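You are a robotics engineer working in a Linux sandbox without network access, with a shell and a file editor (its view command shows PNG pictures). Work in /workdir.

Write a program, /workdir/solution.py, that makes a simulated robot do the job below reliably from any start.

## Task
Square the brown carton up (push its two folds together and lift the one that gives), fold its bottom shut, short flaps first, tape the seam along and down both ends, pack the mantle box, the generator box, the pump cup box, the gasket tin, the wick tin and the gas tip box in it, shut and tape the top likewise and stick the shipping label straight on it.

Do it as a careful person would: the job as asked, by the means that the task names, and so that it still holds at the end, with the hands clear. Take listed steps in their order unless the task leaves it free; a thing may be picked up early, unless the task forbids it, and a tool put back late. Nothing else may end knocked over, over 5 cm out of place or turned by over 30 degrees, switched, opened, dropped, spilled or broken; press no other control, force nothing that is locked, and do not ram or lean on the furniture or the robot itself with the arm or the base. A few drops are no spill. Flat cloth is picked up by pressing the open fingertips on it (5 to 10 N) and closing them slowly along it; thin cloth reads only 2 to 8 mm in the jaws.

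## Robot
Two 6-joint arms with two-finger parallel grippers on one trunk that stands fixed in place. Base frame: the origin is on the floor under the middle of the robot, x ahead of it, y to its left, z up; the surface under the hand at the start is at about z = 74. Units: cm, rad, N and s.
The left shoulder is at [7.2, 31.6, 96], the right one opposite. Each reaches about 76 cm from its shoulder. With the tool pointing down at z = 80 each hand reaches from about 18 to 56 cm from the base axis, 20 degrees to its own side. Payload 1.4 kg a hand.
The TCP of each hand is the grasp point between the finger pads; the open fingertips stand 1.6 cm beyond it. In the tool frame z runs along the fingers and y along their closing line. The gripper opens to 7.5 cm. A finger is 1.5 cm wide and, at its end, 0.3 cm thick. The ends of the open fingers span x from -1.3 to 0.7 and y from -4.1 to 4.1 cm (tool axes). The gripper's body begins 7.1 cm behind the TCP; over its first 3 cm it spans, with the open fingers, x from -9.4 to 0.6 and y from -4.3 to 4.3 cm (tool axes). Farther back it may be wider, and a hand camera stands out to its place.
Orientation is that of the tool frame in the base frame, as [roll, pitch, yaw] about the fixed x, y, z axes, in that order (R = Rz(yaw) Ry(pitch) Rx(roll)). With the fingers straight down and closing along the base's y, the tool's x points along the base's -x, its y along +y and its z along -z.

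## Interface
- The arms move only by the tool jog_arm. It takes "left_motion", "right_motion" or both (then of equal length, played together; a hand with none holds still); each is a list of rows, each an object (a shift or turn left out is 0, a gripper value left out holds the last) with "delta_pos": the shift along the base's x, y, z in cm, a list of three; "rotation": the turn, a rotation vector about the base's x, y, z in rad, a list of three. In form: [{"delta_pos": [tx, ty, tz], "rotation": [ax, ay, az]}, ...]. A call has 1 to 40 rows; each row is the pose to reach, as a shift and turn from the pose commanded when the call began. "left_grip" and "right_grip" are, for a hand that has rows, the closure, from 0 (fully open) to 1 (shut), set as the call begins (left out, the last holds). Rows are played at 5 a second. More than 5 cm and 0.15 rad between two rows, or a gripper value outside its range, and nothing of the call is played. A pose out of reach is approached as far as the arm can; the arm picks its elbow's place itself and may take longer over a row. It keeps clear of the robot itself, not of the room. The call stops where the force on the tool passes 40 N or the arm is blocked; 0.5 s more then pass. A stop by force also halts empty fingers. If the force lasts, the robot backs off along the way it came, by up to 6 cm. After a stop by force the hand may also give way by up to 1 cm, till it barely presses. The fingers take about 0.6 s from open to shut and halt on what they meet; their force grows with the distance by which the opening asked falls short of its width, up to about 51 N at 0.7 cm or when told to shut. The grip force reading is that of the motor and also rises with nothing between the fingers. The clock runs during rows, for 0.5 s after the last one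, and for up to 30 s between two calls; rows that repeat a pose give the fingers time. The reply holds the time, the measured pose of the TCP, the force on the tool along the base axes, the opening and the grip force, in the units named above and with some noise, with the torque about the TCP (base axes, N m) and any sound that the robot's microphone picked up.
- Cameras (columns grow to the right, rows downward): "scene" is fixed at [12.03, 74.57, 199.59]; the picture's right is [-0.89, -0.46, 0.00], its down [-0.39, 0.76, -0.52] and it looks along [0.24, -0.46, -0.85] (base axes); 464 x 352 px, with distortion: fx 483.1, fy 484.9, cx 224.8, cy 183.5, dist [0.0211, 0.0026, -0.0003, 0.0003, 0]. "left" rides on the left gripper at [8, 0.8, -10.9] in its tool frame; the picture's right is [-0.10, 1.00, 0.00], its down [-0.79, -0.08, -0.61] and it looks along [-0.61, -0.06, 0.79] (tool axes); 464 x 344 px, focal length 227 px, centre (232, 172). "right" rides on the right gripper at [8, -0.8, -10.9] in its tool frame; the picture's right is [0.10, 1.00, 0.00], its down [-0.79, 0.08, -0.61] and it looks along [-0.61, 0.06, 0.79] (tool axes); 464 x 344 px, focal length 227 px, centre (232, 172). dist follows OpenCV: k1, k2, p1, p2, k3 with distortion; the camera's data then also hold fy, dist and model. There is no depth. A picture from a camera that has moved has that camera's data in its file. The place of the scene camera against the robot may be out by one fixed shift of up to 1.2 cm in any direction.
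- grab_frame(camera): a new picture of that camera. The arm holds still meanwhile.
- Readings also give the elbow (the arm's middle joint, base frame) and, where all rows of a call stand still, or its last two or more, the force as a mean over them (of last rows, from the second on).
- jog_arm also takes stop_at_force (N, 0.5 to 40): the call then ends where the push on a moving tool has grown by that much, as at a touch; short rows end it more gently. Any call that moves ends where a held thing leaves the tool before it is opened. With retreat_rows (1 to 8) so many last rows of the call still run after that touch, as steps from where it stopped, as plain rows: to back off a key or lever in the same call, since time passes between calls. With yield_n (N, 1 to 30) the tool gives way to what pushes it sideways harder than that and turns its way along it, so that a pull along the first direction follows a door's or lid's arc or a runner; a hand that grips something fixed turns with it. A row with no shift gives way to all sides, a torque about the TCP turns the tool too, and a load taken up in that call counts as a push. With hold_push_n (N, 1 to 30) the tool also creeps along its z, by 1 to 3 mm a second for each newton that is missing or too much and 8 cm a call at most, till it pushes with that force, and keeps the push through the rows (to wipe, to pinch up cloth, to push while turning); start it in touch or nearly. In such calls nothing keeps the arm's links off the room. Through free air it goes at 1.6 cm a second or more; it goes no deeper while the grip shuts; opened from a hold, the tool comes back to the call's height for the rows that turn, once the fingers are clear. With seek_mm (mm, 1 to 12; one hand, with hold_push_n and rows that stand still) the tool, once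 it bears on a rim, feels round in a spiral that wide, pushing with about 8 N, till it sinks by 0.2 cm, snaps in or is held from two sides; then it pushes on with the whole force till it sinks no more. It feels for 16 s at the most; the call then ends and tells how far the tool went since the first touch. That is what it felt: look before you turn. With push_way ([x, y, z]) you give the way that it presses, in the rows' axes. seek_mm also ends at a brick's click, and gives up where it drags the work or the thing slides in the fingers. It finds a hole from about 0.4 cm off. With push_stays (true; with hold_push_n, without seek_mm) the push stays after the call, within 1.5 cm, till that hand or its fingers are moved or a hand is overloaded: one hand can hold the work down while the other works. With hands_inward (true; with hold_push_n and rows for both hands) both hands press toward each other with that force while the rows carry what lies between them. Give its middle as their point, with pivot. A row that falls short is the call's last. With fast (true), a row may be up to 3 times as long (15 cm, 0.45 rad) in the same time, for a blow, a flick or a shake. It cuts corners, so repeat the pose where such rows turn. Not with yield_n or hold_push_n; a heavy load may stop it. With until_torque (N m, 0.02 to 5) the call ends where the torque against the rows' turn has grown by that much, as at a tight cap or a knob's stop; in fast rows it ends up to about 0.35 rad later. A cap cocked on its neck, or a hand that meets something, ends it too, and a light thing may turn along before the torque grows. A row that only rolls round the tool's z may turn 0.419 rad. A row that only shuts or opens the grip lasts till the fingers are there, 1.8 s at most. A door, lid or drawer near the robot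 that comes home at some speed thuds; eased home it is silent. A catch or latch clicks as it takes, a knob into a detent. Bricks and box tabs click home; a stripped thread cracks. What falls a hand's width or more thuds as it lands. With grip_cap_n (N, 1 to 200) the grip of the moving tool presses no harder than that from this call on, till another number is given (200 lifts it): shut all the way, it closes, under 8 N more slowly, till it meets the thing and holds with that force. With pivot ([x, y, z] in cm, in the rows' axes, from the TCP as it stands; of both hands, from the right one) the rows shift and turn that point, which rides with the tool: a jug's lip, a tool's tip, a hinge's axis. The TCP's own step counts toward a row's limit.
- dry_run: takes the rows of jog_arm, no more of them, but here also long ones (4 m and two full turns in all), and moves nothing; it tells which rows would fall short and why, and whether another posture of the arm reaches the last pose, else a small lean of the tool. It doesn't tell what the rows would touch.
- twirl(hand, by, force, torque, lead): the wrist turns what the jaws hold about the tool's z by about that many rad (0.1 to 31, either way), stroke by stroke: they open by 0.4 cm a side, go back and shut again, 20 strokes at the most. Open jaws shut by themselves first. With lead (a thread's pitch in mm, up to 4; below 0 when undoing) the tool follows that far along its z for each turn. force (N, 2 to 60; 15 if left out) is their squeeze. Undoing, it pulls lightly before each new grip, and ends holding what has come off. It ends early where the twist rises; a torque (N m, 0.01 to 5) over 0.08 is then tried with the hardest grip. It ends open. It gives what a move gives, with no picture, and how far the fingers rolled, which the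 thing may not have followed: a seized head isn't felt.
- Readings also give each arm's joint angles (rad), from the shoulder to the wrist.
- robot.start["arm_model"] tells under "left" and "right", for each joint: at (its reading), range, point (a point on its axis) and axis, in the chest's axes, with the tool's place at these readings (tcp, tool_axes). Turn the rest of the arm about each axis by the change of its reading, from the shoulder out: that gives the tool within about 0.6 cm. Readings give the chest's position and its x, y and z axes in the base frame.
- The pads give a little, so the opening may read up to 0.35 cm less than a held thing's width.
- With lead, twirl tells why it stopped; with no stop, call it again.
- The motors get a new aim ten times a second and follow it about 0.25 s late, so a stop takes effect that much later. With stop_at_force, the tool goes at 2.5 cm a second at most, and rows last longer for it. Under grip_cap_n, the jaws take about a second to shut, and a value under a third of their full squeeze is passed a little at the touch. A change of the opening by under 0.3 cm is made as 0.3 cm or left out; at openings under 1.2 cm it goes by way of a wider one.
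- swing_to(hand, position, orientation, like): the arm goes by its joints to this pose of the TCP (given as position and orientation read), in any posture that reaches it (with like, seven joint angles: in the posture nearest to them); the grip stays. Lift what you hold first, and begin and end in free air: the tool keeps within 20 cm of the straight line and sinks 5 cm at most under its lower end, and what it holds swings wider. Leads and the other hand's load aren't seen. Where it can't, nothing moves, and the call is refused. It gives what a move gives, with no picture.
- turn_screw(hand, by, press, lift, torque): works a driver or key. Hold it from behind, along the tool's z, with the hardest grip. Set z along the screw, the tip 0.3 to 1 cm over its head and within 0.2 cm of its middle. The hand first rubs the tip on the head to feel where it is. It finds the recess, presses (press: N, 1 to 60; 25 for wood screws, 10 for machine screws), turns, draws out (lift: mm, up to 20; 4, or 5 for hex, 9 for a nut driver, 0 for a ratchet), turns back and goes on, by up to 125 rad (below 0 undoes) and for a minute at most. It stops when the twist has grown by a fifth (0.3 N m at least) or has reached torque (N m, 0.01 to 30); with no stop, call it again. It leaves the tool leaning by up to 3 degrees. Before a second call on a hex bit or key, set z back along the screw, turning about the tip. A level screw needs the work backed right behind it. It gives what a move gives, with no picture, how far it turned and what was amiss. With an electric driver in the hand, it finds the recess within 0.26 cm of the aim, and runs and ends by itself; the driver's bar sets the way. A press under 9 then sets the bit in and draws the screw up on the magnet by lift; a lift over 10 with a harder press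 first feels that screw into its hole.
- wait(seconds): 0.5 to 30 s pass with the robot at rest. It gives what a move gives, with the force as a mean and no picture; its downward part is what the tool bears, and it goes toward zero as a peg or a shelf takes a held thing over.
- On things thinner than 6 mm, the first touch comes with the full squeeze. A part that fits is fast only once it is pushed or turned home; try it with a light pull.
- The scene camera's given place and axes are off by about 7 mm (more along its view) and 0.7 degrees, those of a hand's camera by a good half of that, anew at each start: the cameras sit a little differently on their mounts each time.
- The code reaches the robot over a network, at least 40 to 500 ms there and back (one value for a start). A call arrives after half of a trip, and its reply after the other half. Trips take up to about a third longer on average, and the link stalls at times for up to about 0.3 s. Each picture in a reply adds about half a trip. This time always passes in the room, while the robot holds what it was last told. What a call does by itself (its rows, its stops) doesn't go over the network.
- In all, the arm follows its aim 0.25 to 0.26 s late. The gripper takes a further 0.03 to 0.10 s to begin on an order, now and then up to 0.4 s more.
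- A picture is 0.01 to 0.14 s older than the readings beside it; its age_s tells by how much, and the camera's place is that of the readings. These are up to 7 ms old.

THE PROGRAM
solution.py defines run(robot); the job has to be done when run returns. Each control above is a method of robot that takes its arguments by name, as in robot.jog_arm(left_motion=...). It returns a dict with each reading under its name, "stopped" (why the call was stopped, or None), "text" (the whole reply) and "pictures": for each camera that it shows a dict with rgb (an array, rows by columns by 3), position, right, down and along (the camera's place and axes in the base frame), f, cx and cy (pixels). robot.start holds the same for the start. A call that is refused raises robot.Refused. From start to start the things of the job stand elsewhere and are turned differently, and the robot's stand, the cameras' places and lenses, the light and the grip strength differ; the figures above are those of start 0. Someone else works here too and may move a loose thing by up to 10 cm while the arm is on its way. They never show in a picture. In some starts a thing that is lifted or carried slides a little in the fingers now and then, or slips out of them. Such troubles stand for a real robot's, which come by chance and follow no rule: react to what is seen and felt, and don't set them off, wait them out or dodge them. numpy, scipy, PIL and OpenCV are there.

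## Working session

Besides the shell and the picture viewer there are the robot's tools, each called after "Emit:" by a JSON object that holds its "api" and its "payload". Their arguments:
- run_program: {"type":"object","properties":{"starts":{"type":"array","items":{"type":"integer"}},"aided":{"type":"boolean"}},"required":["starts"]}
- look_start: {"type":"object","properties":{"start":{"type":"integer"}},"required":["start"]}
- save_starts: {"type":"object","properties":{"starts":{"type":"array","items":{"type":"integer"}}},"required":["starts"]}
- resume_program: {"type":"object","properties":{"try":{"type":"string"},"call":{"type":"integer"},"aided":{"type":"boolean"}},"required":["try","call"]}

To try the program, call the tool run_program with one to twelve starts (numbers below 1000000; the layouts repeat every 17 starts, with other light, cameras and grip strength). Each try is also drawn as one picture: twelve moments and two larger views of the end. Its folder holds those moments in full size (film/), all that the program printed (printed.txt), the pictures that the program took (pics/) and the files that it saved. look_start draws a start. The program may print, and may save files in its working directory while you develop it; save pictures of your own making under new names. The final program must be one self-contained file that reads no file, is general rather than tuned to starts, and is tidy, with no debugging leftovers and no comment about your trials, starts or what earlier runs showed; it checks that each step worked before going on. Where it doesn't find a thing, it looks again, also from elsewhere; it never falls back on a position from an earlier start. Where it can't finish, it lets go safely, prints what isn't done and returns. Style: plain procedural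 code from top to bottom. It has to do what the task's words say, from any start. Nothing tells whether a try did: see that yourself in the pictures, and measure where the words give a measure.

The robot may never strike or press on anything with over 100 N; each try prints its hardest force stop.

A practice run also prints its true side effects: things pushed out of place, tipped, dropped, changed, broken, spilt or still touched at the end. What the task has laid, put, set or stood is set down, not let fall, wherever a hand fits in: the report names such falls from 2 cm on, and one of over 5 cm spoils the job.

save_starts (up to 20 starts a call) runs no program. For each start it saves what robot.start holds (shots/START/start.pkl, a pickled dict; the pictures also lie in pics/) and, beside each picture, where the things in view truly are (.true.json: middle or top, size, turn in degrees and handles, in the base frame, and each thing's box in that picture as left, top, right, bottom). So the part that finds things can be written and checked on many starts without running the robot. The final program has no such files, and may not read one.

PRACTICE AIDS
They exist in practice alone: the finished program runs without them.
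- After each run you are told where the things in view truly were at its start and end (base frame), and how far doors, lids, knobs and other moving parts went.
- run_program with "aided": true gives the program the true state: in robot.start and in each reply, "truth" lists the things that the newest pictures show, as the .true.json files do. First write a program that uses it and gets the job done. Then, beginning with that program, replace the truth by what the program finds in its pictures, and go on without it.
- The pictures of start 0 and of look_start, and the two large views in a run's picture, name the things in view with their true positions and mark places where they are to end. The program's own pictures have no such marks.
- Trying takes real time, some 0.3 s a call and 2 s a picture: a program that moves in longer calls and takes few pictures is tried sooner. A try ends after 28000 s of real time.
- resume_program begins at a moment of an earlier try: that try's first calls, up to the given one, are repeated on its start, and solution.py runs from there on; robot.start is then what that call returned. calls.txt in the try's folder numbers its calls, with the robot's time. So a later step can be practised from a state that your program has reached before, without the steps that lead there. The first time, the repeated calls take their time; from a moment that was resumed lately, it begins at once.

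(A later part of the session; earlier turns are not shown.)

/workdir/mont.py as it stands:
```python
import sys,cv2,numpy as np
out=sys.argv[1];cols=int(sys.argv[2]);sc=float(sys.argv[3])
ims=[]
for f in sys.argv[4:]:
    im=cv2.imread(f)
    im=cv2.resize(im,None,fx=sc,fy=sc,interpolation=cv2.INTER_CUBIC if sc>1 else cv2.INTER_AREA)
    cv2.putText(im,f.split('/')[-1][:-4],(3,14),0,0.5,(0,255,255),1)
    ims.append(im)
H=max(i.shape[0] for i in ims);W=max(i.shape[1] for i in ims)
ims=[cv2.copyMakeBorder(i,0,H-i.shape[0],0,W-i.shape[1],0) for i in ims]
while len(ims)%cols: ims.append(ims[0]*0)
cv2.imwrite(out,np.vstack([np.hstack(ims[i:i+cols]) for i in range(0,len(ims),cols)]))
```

```bash
cd /workdir && ls runs/159_start129/film runs/159_start129/pics | tail -40 | tr '\n' ' '; cat runs/159_start129/printed.txt; cat p/p2_motion.py
```

```text
029_left.json 029_left.png 030_right.json 030_right.png 033_left.json 033_left.png 034_right.json 034_right.png 037_left.json 037_left.png 038_right.json 038_right.png 040_left.json 040_left.png 041_right.json 041_right.png 044_left.json 044_left.png 045_right.json 045_right.png 048_left.json 048_left.png 049_right.json 049_right.png 059_left.json 059_left.png 060_right.json 060_right.png 089_left.json 089_left.png 090_right.json 090_right.png 094_left.json 094_left.png 095_right.json 095_right.png 098_left.json 098_left.png 099_right.json 099_right.png Stopped: the carton is not to be seen. Not done: squaring the carton, folding the bottom shut, taping the bottom, turning the carton over, packing, folding the top shut, taping the top, sticking the label on, putting the tape gun back.


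# ---------------------------------------------------------------- moving

OPEN = 7.5
MOST_LAG = 7.0                    # farther behind its command than this, an arm soon counts as blocked
TIP = vec(-0.3, 0, 1.55)          # end of the shut fingers, in the tool's axes
link = {}                         # the robot and its newest reply
heard = []                        # sounds that the robot has reported
command, aim = {}, {}             # per hand: the pose last commanded, and the true waypoint that it was to bring about
lag, bias = {}, {}                # per hand: joint angles added to commands against friction and what else is missed
load = {hand: (0, ZERO, ZERO) for hand in SIDE}              # weight held, its centre, and the point that does the pushing
borne = {hand: 0.0 for hand in SIDE}                         # as much of that weight as the hand has taken up


def readings(hand):
    return np.delete(link['reply'][hand + '_joint angles'], 2)


def width(hand):
    return link['reply'][hand + '_gripper_width']


def grips(hand):
    return width(hand) > 0.12 and link['reply'][hand + '_gripper_force'] > 5


def torques(hand, q, R, force):
    """What the joints give to exert a force and bear the load."""
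    _, centre, tip = load[hand]
    weight = borne[hand] * Z
    return jacobian(hand, q) @ np.r_[force + weight, (cross(R @ centre, weight) + cross(R @ tip, force)) / 100]


def strain(hand):
    """Joint torques as the motors' lag behind their command shows them."""
    behind = inverse(hand, *command[hand]) - readings(hand)
    return STIFFNESS * (behind - np.clip(behind, -0.7 * FRICTION, 0.7 * FRICTION))


def pose(hand):
    """Where the hand truly is."""
    q = readings(hand)
    return forward(hand, q + joint_error[hand] + give(own_weight(hand, q) - strain(hand)))[:2]


def restart(hand):
    """Take the hand's present pose as its command, as the robot does after a stop."""
    command[hand] = forward(hand, readings(hand))[:2]
    aim[hand] = pose(hand) + (ZERO,)
    lag[hand], bias[hand], borne[hand] = np.zeros(6), np.zeros(6), 0.0


def blend(a, b, part):
    """The pose or waypoint that lies a part of the way from a to b."""
    return (a[0] + part * (b[0] - a[0]), rotation(part * between(a[1], b[1])) @ a[1],
            *[f + part * (g - f) for f, g in zip(a[2:], b[2:])])


def divide(start, goals, shift, angle):
    """Steps from start through the goals (each a pose or waypoint per hand), none longer than given."""
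    steps = []
    for goal in goals:
        count = math.ceil(max(1e-6, *[max(np.linalg.norm(b[0] - a[0]) / shift, np.linalg.norm(between(a[1], b[1])) / angle,
                                          *[np.linalg.norm(g - f) / 1.8 for f, g in zip(a[2:], b[2:])])
                                      for a, b in ((start[hand], goal[hand]) for hand in goal)]))
        steps += [{hand: blend(start[hand], goal[hand], k / count) for hand in goal} for k in range(1, count + 1)]
        start = goal
    return steps


def command_for(hand, waypoint):
    """The pose to command next so that the soft arm truly comes to the waypoint."""
    p, R, force = waypoint
    q = inverse(hand, p, R)
    lag[hand] = np.clip(lag[hand] + 4 * (q - inverse(hand, *aim[hand][:2])), -FRICTION, FRICTION)
    borne[hand] += np.clip(load[hand][0] - borne[hand], -0.7, 0.7)
    aim[hand] = waypoint
    given = torques(hand, q, R, force)
    given *= MOST_LAG / max(MOST_LAG, 100 * np.linalg.norm(jacobian(hand, q)[:, :3].T @ (given / STIFFNESS)))
    q = q - joint_error[hand] - give(own_weight(hand, q) - given) + given / STIFFNESS + lag[hand] + bias[hand]
    return forward(hand, np.clip(q, LOW + 0.005, HIGH - 0.005))[:2]


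def realign(hand):
    """Make the robot's command the one on record again."""
    p, R = command[hand]
    angles = [math.atan2(R[2, 1], R[2, 2]), -math.asin(R[2, 0]), math.atan2(R[1, 0], R[0, 0])]
    try:
        link['reply'] = link['robot'].swing_to(hand=hand, position=(p - base_error[hand]).tolist(), orientation=angles,
                                               like=list(link['reply'][hand + '_joint angles']))
    except link['robot'].Refused:
        restart(hand)
    if link['reply']['stopped']:
        restart(hand)


def play(poses, jaws, options):
    """Have the robot go through the poses. Tells whether it got to their end, or nearly."""
    hands, missed = list(poses[0]), 0
    while poses and missed < 2.5:
        poses = divide(command, poses, 4.8, 0.145)
        call = dict(options, **{hand + '_grip': float(1 - opening / OPEN) for hand, opening in jaws.items()})
        for hand in hands:
            p, R = command[hand]
            call[hand + '_motion'] = [{'delta_pos': (one[hand][0] - p).tolist(), 'rotation': between(R, one[hand][1]).tolist()}
                                      for one in poses[:40]]
        reply = link['reply'] = link['robot'].jog_arm(**call)
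        heard.extend(re.findall(r'\w+', reply['text'].partition('heard:')[2].partition('\n')[0]))
        if reply['stopped']:
            for hand in SIDE:
                restart(hand)
            return False
        shorts = re.findall(r'(\w+) hand out of reach.*?row (\d+): .*?short by ([\d.]+) cm', reply['text'])
        played = min([len(poses), 40] + [int(row) for _, row, _ in shorts])
        command.update(poses[played - 1])
        poses = poses[played:]
        for hand, _, distance in shorts:
            if hand in jaws and float(distance) == 0:          # jaws that open under strain leave the hand where it stands
                command[hand] = forward(hand, readings(hand))[:2]
                missed += 0.1
            else:
                missed += 0.2 + float(distance)
    for hand in hands if missed > 0.15 else ():
        if missed >= 2.5:
            restart(hand)
        realign(hand)
    return missed < 2.5


def move(paths, step=2.6, angle=0.08, jaws=None, hold=0, **options):
    """Take one hand or both through as many waypoints each. Tells whether they got through without a stop."""
    goals = [{hand: (*w, ZERO)[:3] for hand, w in zip(paths, ways)} for ways in zip(*paths.values())]
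    steps = divide(aim, goals, step, angle)
    if min(margin(hand, *w) for one in steps for hand, w in one.items()) < -0.15:
        raise Trouble('a pose is out of reach')
    poses = [{hand: command_for(hand, w) for hand, w in one.items()} for one in steps + steps[-1:] * hold]
    return play(poses, jaws or {}, options)


def go(hand, *waypoints, jaws=None, **options):
    return move({hand: waypoints}, jaws=None if jaws is None else {hand: jaws}, **options)


def grip(hand, opening, hold=3, **options):
    return go(hand, aim[hand], jaws=opening, hold=hold, **options)


def settle(hand, tolerance=0.12):
    """In free air, correct what the hand has fallen short of its aim."""
    for _ in range(2):
        p, R = pose(hand)
        if np.linalg.norm(p - aim[hand][0]) < tolerance:
            return
        miss = inverse(hand, *aim[hand][:2]) - inverse(hand, p, R)
        push = np.where(np.abs(miss) > 0.002, np.sign(miss) * FRICTION, lag[hand])
        bias[hand] = bias[hand] + np.where(push * lag[hand] > 0, miss, 0)
        lag[hand] = push
        go(hand, aim[hand], hold=1)


def tipped(p, R, force=ZERO):
    """The waypoint that puts the fingertips, or the middle between them, at p."""
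    return p - R @ TIP, R, force


def leaning(hand, p, R, force=ZERO):
    """The same, with the axes leant as far as reaching there takes."""
    return tipped(p, lean(hand, p - R @ TIP, R), force)


def over(hand, p, R, height):
    """A reachable pose that lies so far back from p."""
    p = p - height * unit(R[:, 2] - Z) - 0.3 * max(0, height - 4) * outward(hand, p) * (np.linalg.norm(level(p - shoulder(hand))) > 42)
    return p, lean(hand, p, R, 0.07)


def both(*stages, **options):
    """Move both hands; each stage is a function that gives a hand's waypoint."""
    return move({hand: [stage(hand) for stage in stages] for hand in SIDE}, **options)


def by_joints(hand, *poses, count=6):
    """Waypoints from the first of the poses through the others, evenly spaced in the joints."""
    angles = [inverse(hand, *one[:2]) for one in poses]
    return [forward(hand, a + (b - a) * k / count)[:2] for a, b in zip(angles, angles[1:]) for k in range(1, count + 1)]


def parked(hand):
    return vec(32, 28 * SIDE[hand], 103), tool(vec(0.35, -0.2 * SIDE[hand], -1), -X)


def swing(goals, **options):
    """Move hands quickly by their joints; goals holds as many poses for each."""
    return move({hand: by_joints(hand, aim[hand], *poses) for hand, poses in goals.items()}, step=3.5, angle=0.12, **options)


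def withdraw(hand):
    """Let go, rise and park."""
    p, R, _ = aim[hand]
    high = level(p) + max(p[2], 102) * Z
    go(hand, (p, R), jaws=min(OPEN, width(hand) + 2), hold=3)
    go(hand, (high, lean(hand, high, R)))
    swing({hand: [parked(hand)]}, jaws={hand: OPEN})
```

```bash
cd /workdir && cat p/p7_fold.py p/pz_run.py
```

```text
# ---------------------------------------------------------------- folding the flaps

FAR, NEAR, LEFT, RIGHT = range(4)
BOTTOM_UP, UPRIGHT = 91.65, 84.3          # height of the upper creases


def see_carton(spread=(1.5, 1.5, 5, 1.5, 3, 3, 3, 3), hands=SIDE):
    """Look where the standing carton is and how its flaps stand."""
    model, views = open_carton(known['rim'], min(known['carton'][4 + LEFT:]) > 80), []
    for offset in (vec(-15, 24, 26), vec(-22, 20, 32), vec(-6, 27, 28)):
        views += watch(frame(known['carton'], known['rim'])[0], hands, offset)
        place, score = fit(model, known['carton'], spread, views, 'tan', 24)
        if score < 0.2:
            starts = [known['carton'] + np.r_[x, y, np.zeros(6)] for x in (-7, 0, 7) for y in (-7, 0, 7)]
            rough = best_fit(model, starts, np.maximum(spread, (3, 3, 10, 0, 0, 0, 0, 0)), views, 'tan', 20)[0]
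            place, score = best_fit(model, [place, rough], spread, views, 'tan', 24)
        if score > 0.165 - 0.02 * (len(views) / len(hands) - 1):
            known['carton'] = place
            return views
    raise Trouble('the carton is not to be seen')


def see_flap(side, expected):
    """Look how far a flap that was just worked on stands folded."""
    def evidence(angle):
        corners, faces = open_carton(known['rim'])(np.where(np.arange(8) == 4 + side, angle, known['carton']))
        face = faces[4 + side]
        spots = spots_along(corners, list(zip(face[1:], face[2:] + face[:1])), 48)
        return support(corners[None], faces, spots, views, 'tan', 2)[0] + 0.06 * (angle > expected - 12)

    before, known['carton'][4 + side] = known['carton'][4 + side], expected
    views = see_carton()
    known['carton'][4 + side] = max(np.arange(before, min(expected + 32, 96), 3), key=evidence)


def folding_place():
    """Near where the carton will be taped, with its near wall on the table."""
    ahead = max(0, known['table edge'] - 30)
    return free_place(rectangle(25, 17), vec(41.5 + ahead, -6 + ahead, 6), 1)


def off_place(place, tolerance):
    """Whether the carton stands too far from a place."""
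    return (np.abs(known['carton'][:3] - place) > tolerance).any()


def hinge(side, place=None):
    """The middle of a flap's crease, and the outward normal of the wall under it."""
    place = known['carton'] if place is None else place
    middle, ahead, left = frame(place, known['rim'])
    across, sign = direction(place[2] + 90 + place[3]), 1 if side in (FAR, LEFT) else -1
    if side in (FAR, NEAR):
        return middle + sign * (HALF_LENGTH + CARD / 2) * ahead - CARD * Z, sign * cross(across, Z)
    return middle + sign * (HALF_WIDTH + CARD / 2) * across, sign * left


def on_arc(side, angle, radius, off=0):
    """A point on a flap that is folded by the angle, or so far off its outer face."""
    crease, out = hinge(side)
    return crease + radius * (Z * cos(angle) - out * sin(angle)) + off * (out * cos(angle) + Z * sin(angle))


def lead(sides, places):
    """Take the carton by upright flaps, one for each hand, and lead it through the places."""
    def edge(hand, place, up=0):
        crease, out = hinge(sides[hand], place)
        along = cross(out, Z) * (1 if sides[hand] == LEFT else -1)
        back = 3 if sides[hand] == NEAR else 0
        p = crease + (6.4 + up) * Z - (back + 0.5 * up) * along
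        options = [(p, tool(tilted(along, pitch), -along)) for pitch in range(20 + 3 * back, 56, 3)]
        return max(options, key=lambda option: min(margin(hand, *option), 0.08))

    start = known['carton']
    swing({hand: [edge(hand, start, 6) if hand in sides else parked(hand)] for hand in SIDE}, jaws=dict.fromkeys(sides, 5))
    move({hand: [edge(hand, start)] for hand in sides}, step=0.8)
    move({hand: [edge(hand, start)] for hand in sides}, jaws=dict.fromkeys(sides, 0), hold=4, grip_cap_n=200)
    if all(grips(hand) for hand in sides):
        move({hand: [edge(hand, place, 0.3) for place in places] for hand in sides}, step=0.7, angle=0.04, hold=2)
        way = np.linspace(places[-1], start[:4], 21)
        reached = min(way, key=lambda place: sum(np.linalg.norm(edge(hand, place, 0.3)[0] - aim[hand][0]) for hand in sides))
        known['carton'] = np.r_[reached, start[4:]]
    move({hand: [edge(hand, known['carton'])] for hand in sides}, jaws=dict.fromkeys(sides, 3), hold=3)
    move({hand: [edge(hand, known['carton'], 6)] for hand in sides})
    see_carton((1.2, 1.2, 4, 2 * len(sides) - 1, 4, 4, 5, 5))


def carry_to(place):
    lead({'left': LEFT} if known['carton'][1] + place[1] > -4 else {'right': RIGHT}, [np.r_[place, known['carton'][3]]])


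def true_up():
    """Work the walls to and fro till they stay square."""
    for _ in range(4):
        if abs(known['carton'][3]) < 4:
            return
        if off_place(folding_place(), (6, 6, 18)):
            carry_to(folding_place())
        past = -13 * np.sign(known['carton'][3])
        lead({'left': NEAR, 'right': RIGHT}, [np.r_[folding_place(), shear] for shear in (past, 0)])
    raise Trouble('the carton does not stay square')


def brace(hand, side, gap=0, up=0, force=0, place=None):
    """Fingertips against a wall, just under its crease."""
    crease, out = hinge(side, place)
    own = direction(heading(out) + 90) * np.sign(direction(heading(out) + 90)[1]) * SIDE[hand]
    if side == FAR:
        R, normal = tool(out - 0.28 * own - Z, -out), unit(out + Z)
        return leaning(hand, crease - 1.5 * own + 2.1 * R[:, 2] + (0.8 + gap) * normal + up * Z, R, -0.8 * force * normal)
    if side == NEAR:
        R, p = tool(-1.1 * out - 0.2 * own - Z, own), crease + (0.4 + gap) * out + (up - 1) * Z
    else:
        R, p = tool(-(1.5 if known['rim'] == BOTTOM_UP else 1.2) * out + 0.05 * up * X - Z, -Z), crease + (0.4 + gap) * out + (up - 1.8) * Z
    return leaning(hand, p + 0.4 * up * SIDE[hand] * Y, R, -force * out)


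def slide_to(place):
    """Clamp the long walls and slide the carton."""
    def clamp(where, gap=0, up=0, force=0):
        return lambda hand: brace(hand, LEFT if hand == 'left' else RIGHT, gap, up, force, where)

    start, goal = known['carton'], np.r_[place, known['carton'][3:]]
    swing({hand: [clamp(start, 2.5, 11)(hand)] for hand in SIDE}, jaws=dict.fromkeys(SIDE, 6))
    both(clamp(start, 2.5), step=2)
    both(clamp(start), clamp(start, 0, 0, 4), clamp(goal, 0, 0, 4), clamp(goal), step=0.5, angle=0.03, hold=2)
    both(clamp(goal, 2.5), clamp(goal, 2.5, 11))
    known['carton'] = goal
    see_carton()


def fold_far_flap():
    """The left hand bears on the flap's edge and then on its face, while the right backs the near wall."""
    _, ahead, left = frame(known['carton'])

    def pull(angle):
        return np.interp(angle, [30, 50, 70, 90], [0, 2.4, 1.6, 0])

    def finger(angle, up=0, share=1):
        z = unit(np.interp(angle, [0, 40, 90], [0.95, 0.9, 0.35]) * ahead - 0.45 * left - Z)
        R, force = tool(z, left), -share * (np.interp(angle, [0, 10, 30, 60, 90, 110], [7, 8, 6, 4.5, 5.5, 7]) * Z + pull(angle) * ahead)
        if angle <= 40:
            return on_arc(FAR, angle, FLAP) + z + 0.4 * R[:, 1] * np.sign(R[2, 1]) + up * Z, R, force
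        return leaning('left', on_arc(FAR, angle, np.interp(angle, [80, 120], [5.7, 5]), 0.4) + up * Z, R, force)

    swing({'right': [brace('right', NEAR, 3, 11)], 'left': [finger(0, 5, 0)]}, jaws=dict.fromkeys(SIDE, 0))
    move({'right': [brace('right', NEAR, 2.5), brace('right', NEAR)], 'left': [finger(0, 4, 0), finger(0, 3, 0)]}, step=1.3)
    angles = range(0, 121, 10)
    move({'left': [finger(0, 0, 0)] + [finger(angle) for angle in angles],
          'right': [brace('right', NEAR, force=0.8 * pull(angle)) for angle in (0, *angles)]}, step=0.6, hold=2)
    move({'left': [finger(100, 0, 0.4), finger(90, 0, 0), finger(80, 4, 0), finger(60, 9, 0)],
          'right': [brace('right', NEAR, gap, up) for gap, up in ((1, 0), (2, 0), (4, 5), (4, 11))]}, step=1.5)


def fold_flap(side):
    """One hand pushes the flap over while the other backs the opposite wall."""
    long = side != NEAR
    hand, other = ('left', 'right') if side == LEFT else ('right', 'left')
    crease, out = hinge(side)
    if long:                       # a level finger keeps its hold on the flap, so that the carton cannot tip
        way, camera = direction(-76 * SIDE[hand]), 0.6 * X - Z
        strokes = [(-0.5, 5, 82, 1, 0), (0.8, 5, 82, 7.5, 3.5), (2.5, 4.9, 80, 7, 4), (4, 4.3, 68, 4.5, 4.5), (4.9, 2.6, 52, 1.5, 5.5),
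                   (5.2, -0.4, 36, 0, 6.5)]
    else:
        way, camera = unit(0.4 * Y - out), out
        strokes = [(-0.5, 6.2, 57, 1, 0), (0.8, 6.2, 57, 5.5, 0.3), (2.8, 5.5, 54, 5, 1.3), (4.3, 4.4, 50, 3.4, 2.6),
                   (5, 2.6, 45, 1.1, 4.1), (5.2, 0.4, 38, 0, 4.9)]

    def finger(inward, up, pitch, push=0, press=0):
        return leaning(hand, crease - inward * out + up * Z, tool(tilted(way, pitch), camera), -push * out - press * Z)

    def backing(gap, up=0, push=0):
        return brace(other, side ^ 1, gap, up, 0.9 * push)

    swing({hand: [finger(-4, 11, 55)], other: [backing(2.5, 11)]}, jaws={hand: 0, other: 6 if long else 0})
    move({hand: [finger(-3, *strokes[0][1:3])], other: [backing(2.5)]}, step=2)
    move({hand: [finger(*stroke) for stroke in strokes],
          other: [backing(gap, 0, stroke[3]) for stroke, gap in zip(strokes, (0, 0, 0, 0, 1, 2))]}, step=0.6, angle=0.05, hold=2)
    move({hand: [finger(5, 2, 40), finger(2.5, 5.5, 45), finger(-1, 11, 45)], other: [backing(2.5, up) for up in (0, 2, 11)]}, step=1.5)


def crease_flap(side):
    """Pinch a folded short flap against its own wall, so that it springs back no higher than level."""
    crease, out = hinge(side)
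    left = frame(known['carton'])[2]

    def jaws(depth, inward, force=0):
        p, R, _ = leaning('right', crease - 3.6 * left - depth * Z, tool(-Z - 0.06 * left, -left))
        slant = max(depth, 0) * (R[:, 2] @ out) / -R[2, 2]
        return p + (0.7 * slant - inward) * out, R, -force * Z

    swing({'right': [jaws(-11, 1.3)], 'left': [parked('left')]}, jaws={'right': 5.2})
    go('right', jaws(-5, 1.3))
    for depth, inward, opening in ((-1.2, 1.3, 5.2), (-1.2, 1.1, 6.4), (2.4, 1.1, 6.4), (2.4, 1.1, 4.4), (4.9, 1.2, 4.4), (4.9, 0.8, 2)):
        go('right', jaws(depth, inward, 2.5), jaws=opening, step=0.6, hold=2)
    for depth, opening in ((4.6, 4.6), (3.4, 5.6), (1.8, 6.6), (-2, OPEN)):
        go('right', aim['right'][:2], jaws(depth, 1.3), jaws=opening, step=0.4)
    go('right', jaws(-11, 1.3))


def fold_flaps():
    """Short flaps first. Each step is chosen from how the flaps are seen to stand."""
    for _ in range(24):
        angles = known['carton'][4:]
        untouched = max(angles[LEFT], angles[RIGHT]) < 20
        creased = min(angles[FAR], angles[NEAR]) >= 74
        wanted = taping_place() - (1.1, 0, 0.5) if creased else folding_place()      # the long flaps push it on a little
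        if untouched and off_place(wanted, (1.2, 1.5, 3) if creased else (3, 3, 9)):
            carry_to(wanted)
            continue
        for side, least, expected, work in ((FAR, 40, 70, lambda _: fold_far_flap()), (NEAR, 35, 50, fold_flap),
                                            (NEAR, 74 * untouched, 88, crease_flap), (FAR, 74 * untouched, 88, crease_flap),
                                            (LEFT, 38, 50, fold_flap), (RIGHT, 38, 50, fold_flap)):
            if angles[side] < least:
                work(side)
                see_flap(side, expected)
                break
        else:
            return
        if side == LEFT and known['carton'][4 + LEFT] < 20:                         # it has jammed on a short flap
            crease_flap(FAR)
            see_carton()
            crease_flap(NEAR)
            see_carton()
    raise Trouble('the flaps do not fold')




# ---------------------------------------------------------------- the job

JOB = [('finding the things', [survey]),
       ('squaring the carton', [lay_out, hook_flap, square_up, stand_up, true_up]),
       ('folding the bottom shut', [fold_flaps]),
       ('taping the bottom', [tape_seam]),
       ('turning the carton over', [turn_over]),
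       ('packing', [pack]),
       ('folding the top shut', [fold_flaps]),
       ('taping the top', [tape_seam]),
       ('sticking the label on', [take_label, stick_label, check_label]),
       ('putting the tape gun back', [check_gun])]


def let_go(hand):
    """Set down what the hand still holds, and take it clear."""
    p, R, _ = aim[hand]
    if hand == 'right' and holds_gun():
        go(hand, (p + 6 * Z, lean(hand, p + 6 * Z, R)))
        put_gun()
    elif grips(hand):
        low = level(p) + min(p[2], BOARD + 2.5) * Z
        go(hand, (low, lean(hand, low, R)), step=0.5, stop_at_force=6)
    withdraw(hand)


def run(robot):
    link.update(robot=robot, reply=robot.start)
    for hand in SIDE:
        restart(hand)
    for done, (_, steps) in enumerate(JOB):
        try:
            for step in steps:
                step()
        except (Trouble, robot.Refused) as trouble:
            print('Stopped: %s. Not done: %s.' % (trouble, ', '.join(name for name, _ in JOB[done:])))
            break
    else:
        print('The carton is packed, taped and labelled.')
    for hand in SIDE:
        try:
            let_go(hand)
        except (Trouble, robot.Refused) as trouble:
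            print('The %s hand could not be taken clear: %s.' % (hand, trouble))
```

```bash
cd /workdir && ls runs/159_start129/film; python3 mont.py /tmp/m.png 3 1 $(ls runs/159_start129/film/* | sed -n '9,12p') runs/159_start129/pics/089_left.png runs/159_start129/pics/090_right.png; cat build.py; cat dev.py | head -120
```

```text
00_0s.png
01_13s.png
02_28s.png
03_38s.png
04_53s.png
05_91s.png
06_103s.png
07_125s.png
08_140s.png
09_158s.png
10_196s.png
11_225s.png
"""python3 build.py [final | run_folder last_stage_done] [stop_stage] -> solution.py"""
import sys,pickle,base64,os,glob,py_compile
src='\n\n\n'.join(open(f).read().strip('\n') for f in sorted(glob.glob('p/p*.py')))+'\n'; a=sys.argv[1:]; blob=None
if a!=['final']:
    if a and a[0].startswith('runs'):
        st=pickle.load(open(a[0]+'/states.pkl','rb'))[a[1]]; a=a[2:]
        blob=base64.b64encode(pickle.dumps(st)).decode(); print('resume call',st['n'])
    src+='\nBLOB=%r\nSTOP=%r\nEXTRA=%r\n'%(blob,a[0] if a else None,open('extra.py').read())+open('dev.py').read()
open('solution.py','w').write(src); py_compile.compile('solution.py',doraise=True)


# ================= development harness =================
import pickle, base64, traceback, time
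np.set_printoptions(precision=2, suppress=True, linewidth=170)
DEV = {'n': 0, 'log': [], 'looks': [], 'truth': {}, 'fake': False, 'stage': ''}
STATE = ['joint_error', 'base_error', 'mount_error', 'white', 'command', 'aim', 'lag', 'bias', 'load', 'borne', 'known']
def fm(v, d=1): return '[' + ' '.join('%.*f' % (d, x) for x in np.ravel(v)) + ']'
class Proxy:
    def __init__(s, robot): s.r = robot; s.start = robot.start; s.Refused = getattr(robot, 'Refused', Exception)
    def jog_arm(s, **a):
        r = s.r.jog_arm(**a); DEV['n'] += 1
        now = dict(command, **{h: (command[h][0] + a[h + '_motion'][-1]['delta_pos'], rotation(a[h + '_motion'][-1]['rotation']) @ command[h][1]) for h in SIDE if h + '_motion' in a})
        DEV['log'].append((DEV['n'], DEV['stage'], {k: v for k, v in r.items() if k not in ('pictures', 'arm_model', 'truth')}, now, dict(aim), [h for h in SIDE if h + '_motion' in a], dict(load), dict(borne)))
        x = ' | '.join(l[:150] for l in r['text'].split('\n') if l and not l.startswith(('clock', 'left_', 'right_', 'chest', 'stopped')) and 'joints allow' not in l and 'heard: rip' not in l and 'stops so far' not in l)
        if r['stopped'] or x: log('!', (r['stopped'] or '')[:110], x)
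        return r
    def swing_to(s, **a):
        DEV['n'] += 1; log('! realign'); return s.r.swing_to(**a)
    def wait(s, **a):
        DEV['n'] += 1; return s.r.wait(**a)
    def grab_frame(s, camera):
        r = s.r.grab_frame(camera=camera); DEV['n'] += 1
        T = {o['name']: o for o in r.get('truth') or []}
        if DEV.get('tn') != DEV['n'] - 1: DEV['truth'] = {}
        DEV['tn'] = DEV['n']; DEV['truth'].update(T)
        if not DEV['fake']:
            DEV['looks'].append(dict(n=DEV['n'], stage=DEV['stage'], hand=camera, png=cv2.imencode('.png', r['pictures'][camera]['rgb'])[1], cam={k: v for k, v in r['pictures'][camera].items() if k != 'rgb'}, truth=T,
                                     w=width(camera) if camera in SIDE else 0))
        return r
LOG = []
def log(*a): LOG.append('%d ' % DEV['n'] + ' '.join(map(str, a)))
STEPS = [f for _, fs in JOB for f in fs]
exec(EXTRA)
def run(robot):
    link.update(robot=Proxy(robot), reply=robot.start)
    for hand in SIDE: restart(hand)
    steps = [s if callable(s) else s[1] for s in STEPS]; names = []
    for f in steps: names.append(f.__name__ + ('2' if f.__name__ in names else ''))
    k = 0; states = {}; g = globals()
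    if BLOB:
        st = pickle.loads(base64.b64decode(BLOB)); k = names.index(st['stage']) + 1; DEV['n'] = st['n']
        for a in STATE: g[a].update(st[a])
        if DEV['fake']: link['reply'] = dict(link['reply'], **st['reply'])
    def keep(key, name): states[key] = pickle.loads(pickle.dumps(dict({a: g[a] for a in STATE}, stage=name, n=DEV['n'], reply={k: v for k, v in link['reply'].items() if k not in ('pictures', 'arm_model', 'truth')})))
    DEV['keep'] = lambda: keep(str(DEV['n']), names[names.index(DEV['stage']) - 1])
    try:
        for f, name in list(zip(steps, names))[k:]:
            DEV['stage'] = name; log('--', name); f(); keep(name, name)
            if name == STOP: break
        print('DONE', DEV['n'], link['reply']['clock']); log('DONE')
    except Exception as e:
        log('FAILED', repr(e)[:100]); print('FAILED', DEV['stage'], DEV['n'], repr(e)[:200], ' < '.join('%s:%d' % (f.name, f.lineno) for f in traceback.extract_tb(e.__traceback__)[:0:-1][:5]))
    if not DEV['fake'] and not STOP:
        DEV['stage'] = 'end'
        for hand in SIDE:
            try: let_go(hand)
            except Exception as e: print('let_go', repr(e))
    if not DEV['fake']:
        open('log.txt', 'w').write('\n'.join(LOG) + '\n'); pickle.dump(states, open('states.pkl', 'wb')); pickle.dump({k: DEV[k] for k in ('log', 'looks')}, open('dev.pkl', 'wb'))
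```

View /tmp/m.png

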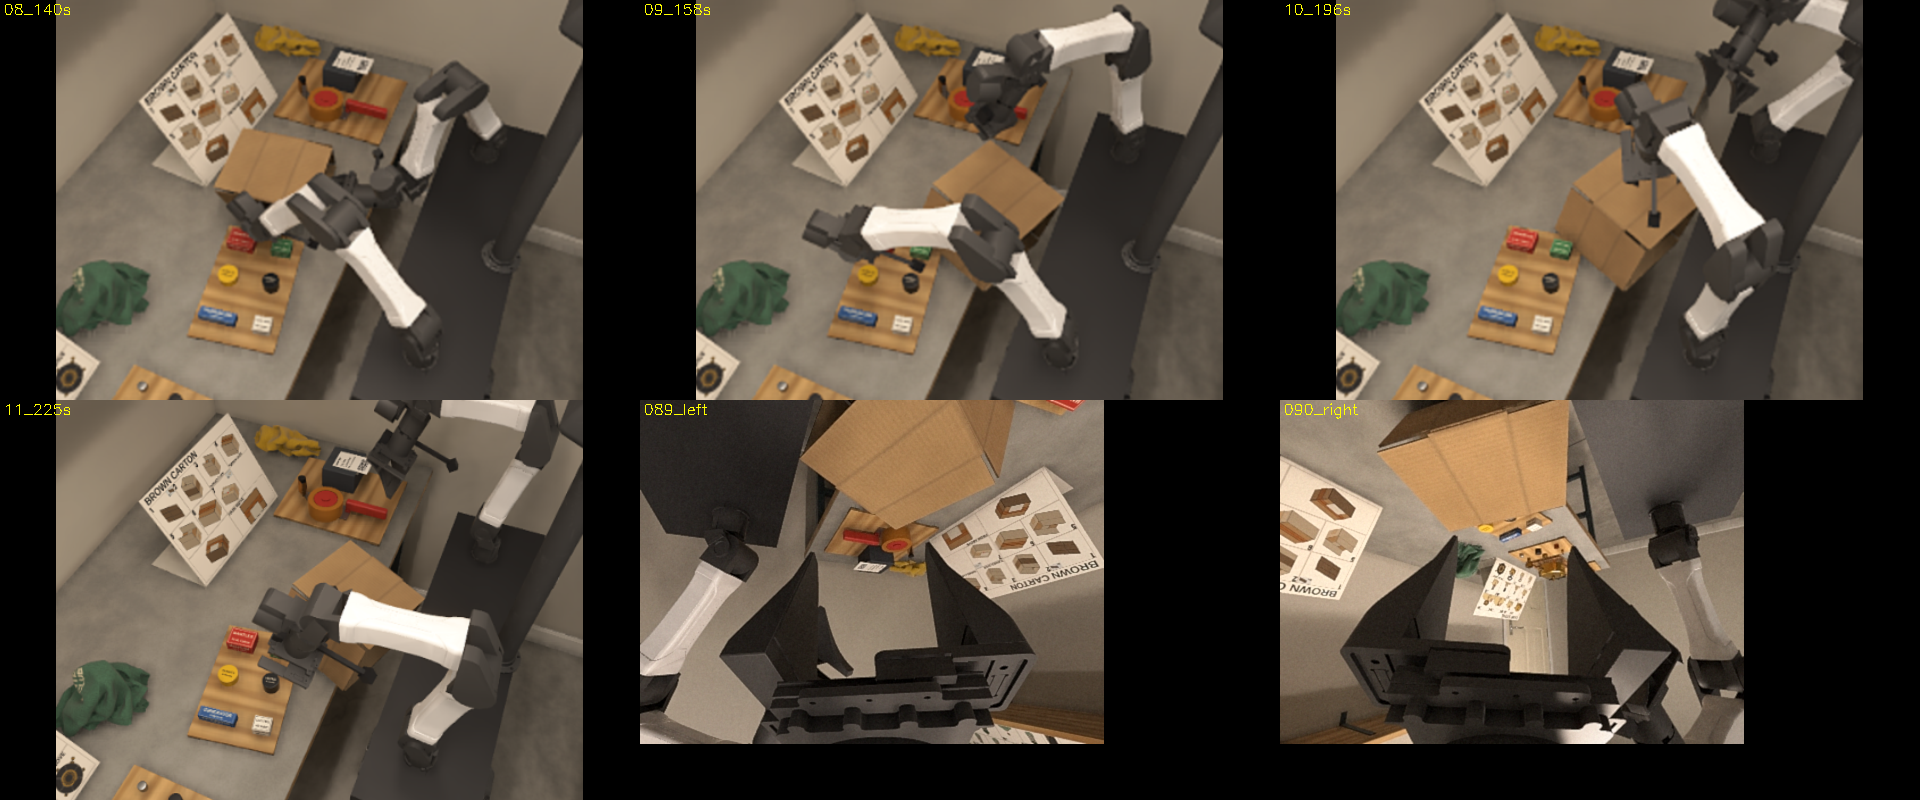

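```bash
cd /workdir
sed -n 60,175p p/p1_geometry.py; python3 build.py stand_up
```

```text
def turn(axis, degrees):
    return rotation(unit(axis) * math.radians(degrees))


def between(A, B):
    """Rotation vector that takes the axes A to the axes B."""
    return cv2.Rodrigues(B @ A.T)[0].ravel()


def tool(z, x):
    """Axes with the given z, and with x as near to the given one as can be."""
    z = unit(z)
    x = unit(x - z * (x @ z))
    return np.array([x, cross(z, x), z]).T


def tilted(toward, degrees):
    """Straight down, leant toward a level direction."""
    return toward * sin(degrees) - Z * cos(degrees)


def direction(degrees):
    return vec(cos(degrees), sin(degrees), 0)


def heading(v):
    return math.degrees(math.atan2(v[1], v[0]))


def wrapped(angle, period=360):
    return (angle + period / 2) % period - period / 2


# ---------------------------------------------------------------- the arms

LOW = vec(-2.58, -1.536, 0.27, -1.536, 0.035, -2.06)
HIGH = vec(3.02, 2.06, 3.054, 1.536, 3.107, 2.06)
UPPER_ARM, FOREARM, FOREARM_ANGLE = 26.4, math.hypot(24.5, 6), math.atan2(6, 24.5)
FLANGE = np.array([-Z, Y, X]).T
STIFFNESS = vec(80, 80, 80, 10, 10, 10)                      # of the motors, N m / rad
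FRICTION = vec(4.5, 13, 9, 5, 5, 7) / 1000                   # lag that it causes, rad
FLEX = np.radians([0.06, 0.06, 0.05, 0.25, 0.75, 0.65])      # give behind the encoders, rad / N m
PLAY = np.radians([0, 0.06, 0.02, 0.16, 0.15, 0.06])
LINK_WEIGHTS = vec(14.4, 9.6, 4.6, 3.9, 7.4)
HAND_CORNERS = np.array([[x, side * y, z] for side in (1, -1)
                         for x, y, z in ((10, 2.7, -10), (-9.4, 4.3, -7.1), (0.6, 4.3, -7.1), (-4.4, 0, -14))])

joint_error = {hand: np.zeros(6) for hand in SIDE}           # true angle less its reading, found by calibrate()
base_error = {hand: ZERO for hand in SIDE}                   # shift of the whole arm, likewise
mount_error = {hand: np.zeros(6) for hand in SIDE}           # shift and turn of the hand's camera, likewise


def shoulder(hand):
    return vec(6, 30 * SIDE[hand], 96) + base_error[hand]


def outward(hand, p):
    return unit(level(p - shoulder(hand)))


def forward(hand, q):
    """TCP, tool axes, and a point on and the axis of each joint."""
    s = SIDE[hand]
    chain = [(shoulder(hand), -s * Z, q[0]), (2 * X, Y, q[1]), (UPPER_ARM * Z, Y, q[2] - math.pi / 2),
             (vec(24.5, 0, 6), Y, q[3]), (7.4 * X, s * Z, q[4] - math.pi / 2), (ZERO, -s * X, q[5])]
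    p, R, points, axes = ZERO, np.eye(3), [], []
    for offset, axis, angle in chain:
        p = p + R @ offset
        points.append(p)
        axes.append(R @ axis)
        R = R @ rotation(axis * angle)
    return p + R @ vec(16.63, 0, -4.4), R @ FLANGE, np.array(points), np.array(axes)


def inverse(hand, p, R):
    """Joint angles for a pose; the elbow's goes on below its limit where the pose is too far."""
    s = SIDE[hand]
    d = p - 16.63 * R[:, 2] - 4.4 * R[:, 0] - shoulder(hand)
    swing = math.atan2(d[1], d[0])
    M = rotation(-swing * Z) @ R @ FLANGE.T
    pitch = math.atan2(-M[2, 0], M[0, 0])
    r, z = math.hypot(d[0], d[1]) - 2 - 7.4 * math.cos(pitch), d[2] + 7.4 * math.sin(pitch)
    c = (r * r + z * z - UPPER_ARM ** 2 - FOREARM ** 2) / (2 * UPPER_ARM * FOREARM)
    bend = math.acos(max(c, -1)) if c < 1 else 3 * (1 - c)
    lift = math.atan2(r, z) - math.atan2(FOREARM * math.sin(bend), UPPER_ARM + FOREARM * math.cos(bend))
    elbow = bend + FOREARM_ANGLE
    return vec(-s * swing, lift, elbow, wrapped(pitch - lift - elbow + math.pi / 2, 2 * math.pi),
               math.pi / 2 + s * math.asin(min(1, max(-1, M[1, 0]))), -s * math.atan2(-M[1, 2], M[1, 1]))


def jacobian(hand, q):
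    """Joint torques per unit of force (N) and torque (N m) at the TCP."""
    p, _, points, axes = forward(hand, q)
    return np.hstack([np.cross(axes, p - points) / 100, axes])


def own_weight(hand, q):
    """Joint torques from the arm's weight."""
    p, R, points, axes = forward(hand, q)
    centres = np.vstack([(points[1:4] + points[2:5]) / 2, points[4], p + R @ vec(-3.5, 0, -10)])
    moments = (centres - points[:, None]) * (np.triu(np.ones((6, 5)), -1) * LINK_WEIGHTS)[..., None]
    return (axes * np.cross(moments.sum(1), -Z)).sum(1) / 100


def give(torques):
    return FLEX * torques + PLAY * np.tanh(torques / 0.05)


def stand_room(hand, q):
    """How far the camera and the wrist stay off the robot's stand and the upper arm, beyond what the controller insists on."""
    p, R, points, _ = forward(hand, q)
    camera, upper_arm = p + R @ vec(8, 0, -10.9), unit(points[2] - points[1])
    along = np.clip((camera - points[1]) @ upper_arm, 0, UPPER_ARM)
    parts = np.vstack([camera, points[3:5]]) - base_error[hand]
    return min(np.linalg.norm(camera - points[1] - along * upper_arm) - np.interp(along, (5, 8), (7.6, 6.7)),
               *(np.hypot(np.maximum(parts[:, 0] - 14.7, 0), np.maximum(parts[:, 2] - 85, 0)) - (4.3, 6.3, 5.4)))
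```

Emit:
{"api": "run_program", "payload": {"starts": [129], "aided": true}}

```text
start 129: the program ran to its end; ended at 167 s after 70 calls; force stops 0; side effects: none; picture: runs/160_start129/film.png
truly, at the start (base frame, cm): brown carton middle [45.4, -5.9, 74.2], turned -86.0 degrees; mantle box middle [56.6, 14.4, 76.7], turned -172.0 degrees; brown carton inside top [40.9, -6.2, 81.8], turned -86.0 degrees; generator box middle [52.3, 35.4, 76.4], turned -172.0 degrees; pump cup box middle [46.3, 12.5, 76.6], turned -168.0 degrees; gasket tin middle [55.2, 24.8, 76.4], turned -172.0 degrees; wick tin middle [44.4, 22.8, 76.8], turned -168.0 degrees; gas tip box middle [41.4, 33.5, 76.5], turned -167.0 degrees; shipping label middle [52.6, -56.0, 82.7], turned -89.0 degrees; brown carton left bottom flap middle [36.7, -3.0, 74.8], turned to 0.0 degrees (shut 90.0, open 0.0); brown carton front bottom flap middle [36.5, -6.5, 74.2], turned to 0.0 degrees (shut 90.0, open 0.0); brown carton back bottom flap middle [37.5, -21.5, 75.1], turned to 0.0 degrees (shut 90.0, open 0.0); brown carton left wall middle [45.2, -2.4, 74.8], turned to 2.0 degrees (shut 90.0, open 0.0); brown carton back wall middle [46.4, -20.9, 75.1], turned to 178.0 degrees (shut 90.0, open 0.0); copper reserve cap middle [42.5, 56.2, 76.1], turned -90.0 degrees; brown carton left top flap middle [53.6, -1.9, 74.8], turned to 0.0 degrees (shut 90.0, open 0.0)
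truly, at the end (base frame, cm): brown carton middle [51.2, 5.2, 86.6], turned -177.0 degrees; mantle box middle [56.6, 14.4, 76.7], turned -172.0 degrees; brown carton inside top [51.6, -2.5, 91.1], turned -177.0 degrees; generator box middle [52.3, 35.4, 76.4], turned -172.0 degrees; pump cup box middle [46.2, 12.7, 76.6], turned -171.0 degrees; gasket tin middle [55.2, 24.8, 76.4], turned -172.0 degrees; wick tin middle [44.4, 22.8, 76.8], turned -168.0 degrees; gas tip box middle [41.4, 33.5, 76.5], turned -167.0 degrees; shipping label middle [52.6, -56.0, 82.7], turned -89.0 degrees; brown carton right bottom flap middle [38.8, -3.0, 95.1], turned to -0.0 degrees (shut 90.0, open 0.0); brown carton front bottom flap middle [51.2, 5.1, 95.5], turned to 0.8 degrees (shut 90.0, open 0.0); brown carton back bottom flap middle [48.8, -10.1, 95.5], turned to -1.4 degrees (shut 90.0, open 0.0); brown carton right wall middle [38.8, -3.0, 86.6], turned to 77.2 degrees (shut 90.0, open 0.0); brown carton back wall middle [48.7, -10.0, 86.6], turned to 102.8 degrees (shut 90.0, open 0.0); brown carton left bottom flap middle [61.1, -1.8, 95.1], turned to -0.0 degrees (shut 90.0, open 0.0); brown carton right top flap middle [38.9, -3.0, 78.2], turned to 1.1 degrees (shut 90.0, open 0.0)
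truly, parts that move: brown carton left bottom flap turns from 90 (shut) to 0 (open) degrees: 0 at the start, 0 to 0 on the way, -0 at the end; brown carton front bottom flap turns from 90 (shut) to 0 (open) degrees: 0 at the start, 0 to 0.8 on the way, 0.8 at the end; brown carton back bottom flap turns from 90 (shut) to 0 (open) degrees: 0 at the start, -5.2 to 3.7 on the way, -1.4 at the end; brown carton left wall turns from 90 (shut) to 0 (open) degrees: 2 at the start, 2 to 135 on the way, 77.2 at the end; brown carton back wall turns from 90 (shut) to 0 (open) degrees: 178 at the start, 45 to 178 on the way, 102.8 at the end; brown carton left top flap turns from 90 (shut) to 0 (open) degrees: 0 at the start, -1.3 to 0 on the way, -1.3 at the end; brown carton back top flap turns from 90 (shut) to 0 (open) degrees: 0 at the start, -0.6 to 0 on the way, -0.3 at the end; brown carton front top flap turns from 90 (shut) to 0 (open) degrees: 0 at the start, 0 to 1.3 on the way, 1.3 at the end
DONE 70 166.3
```

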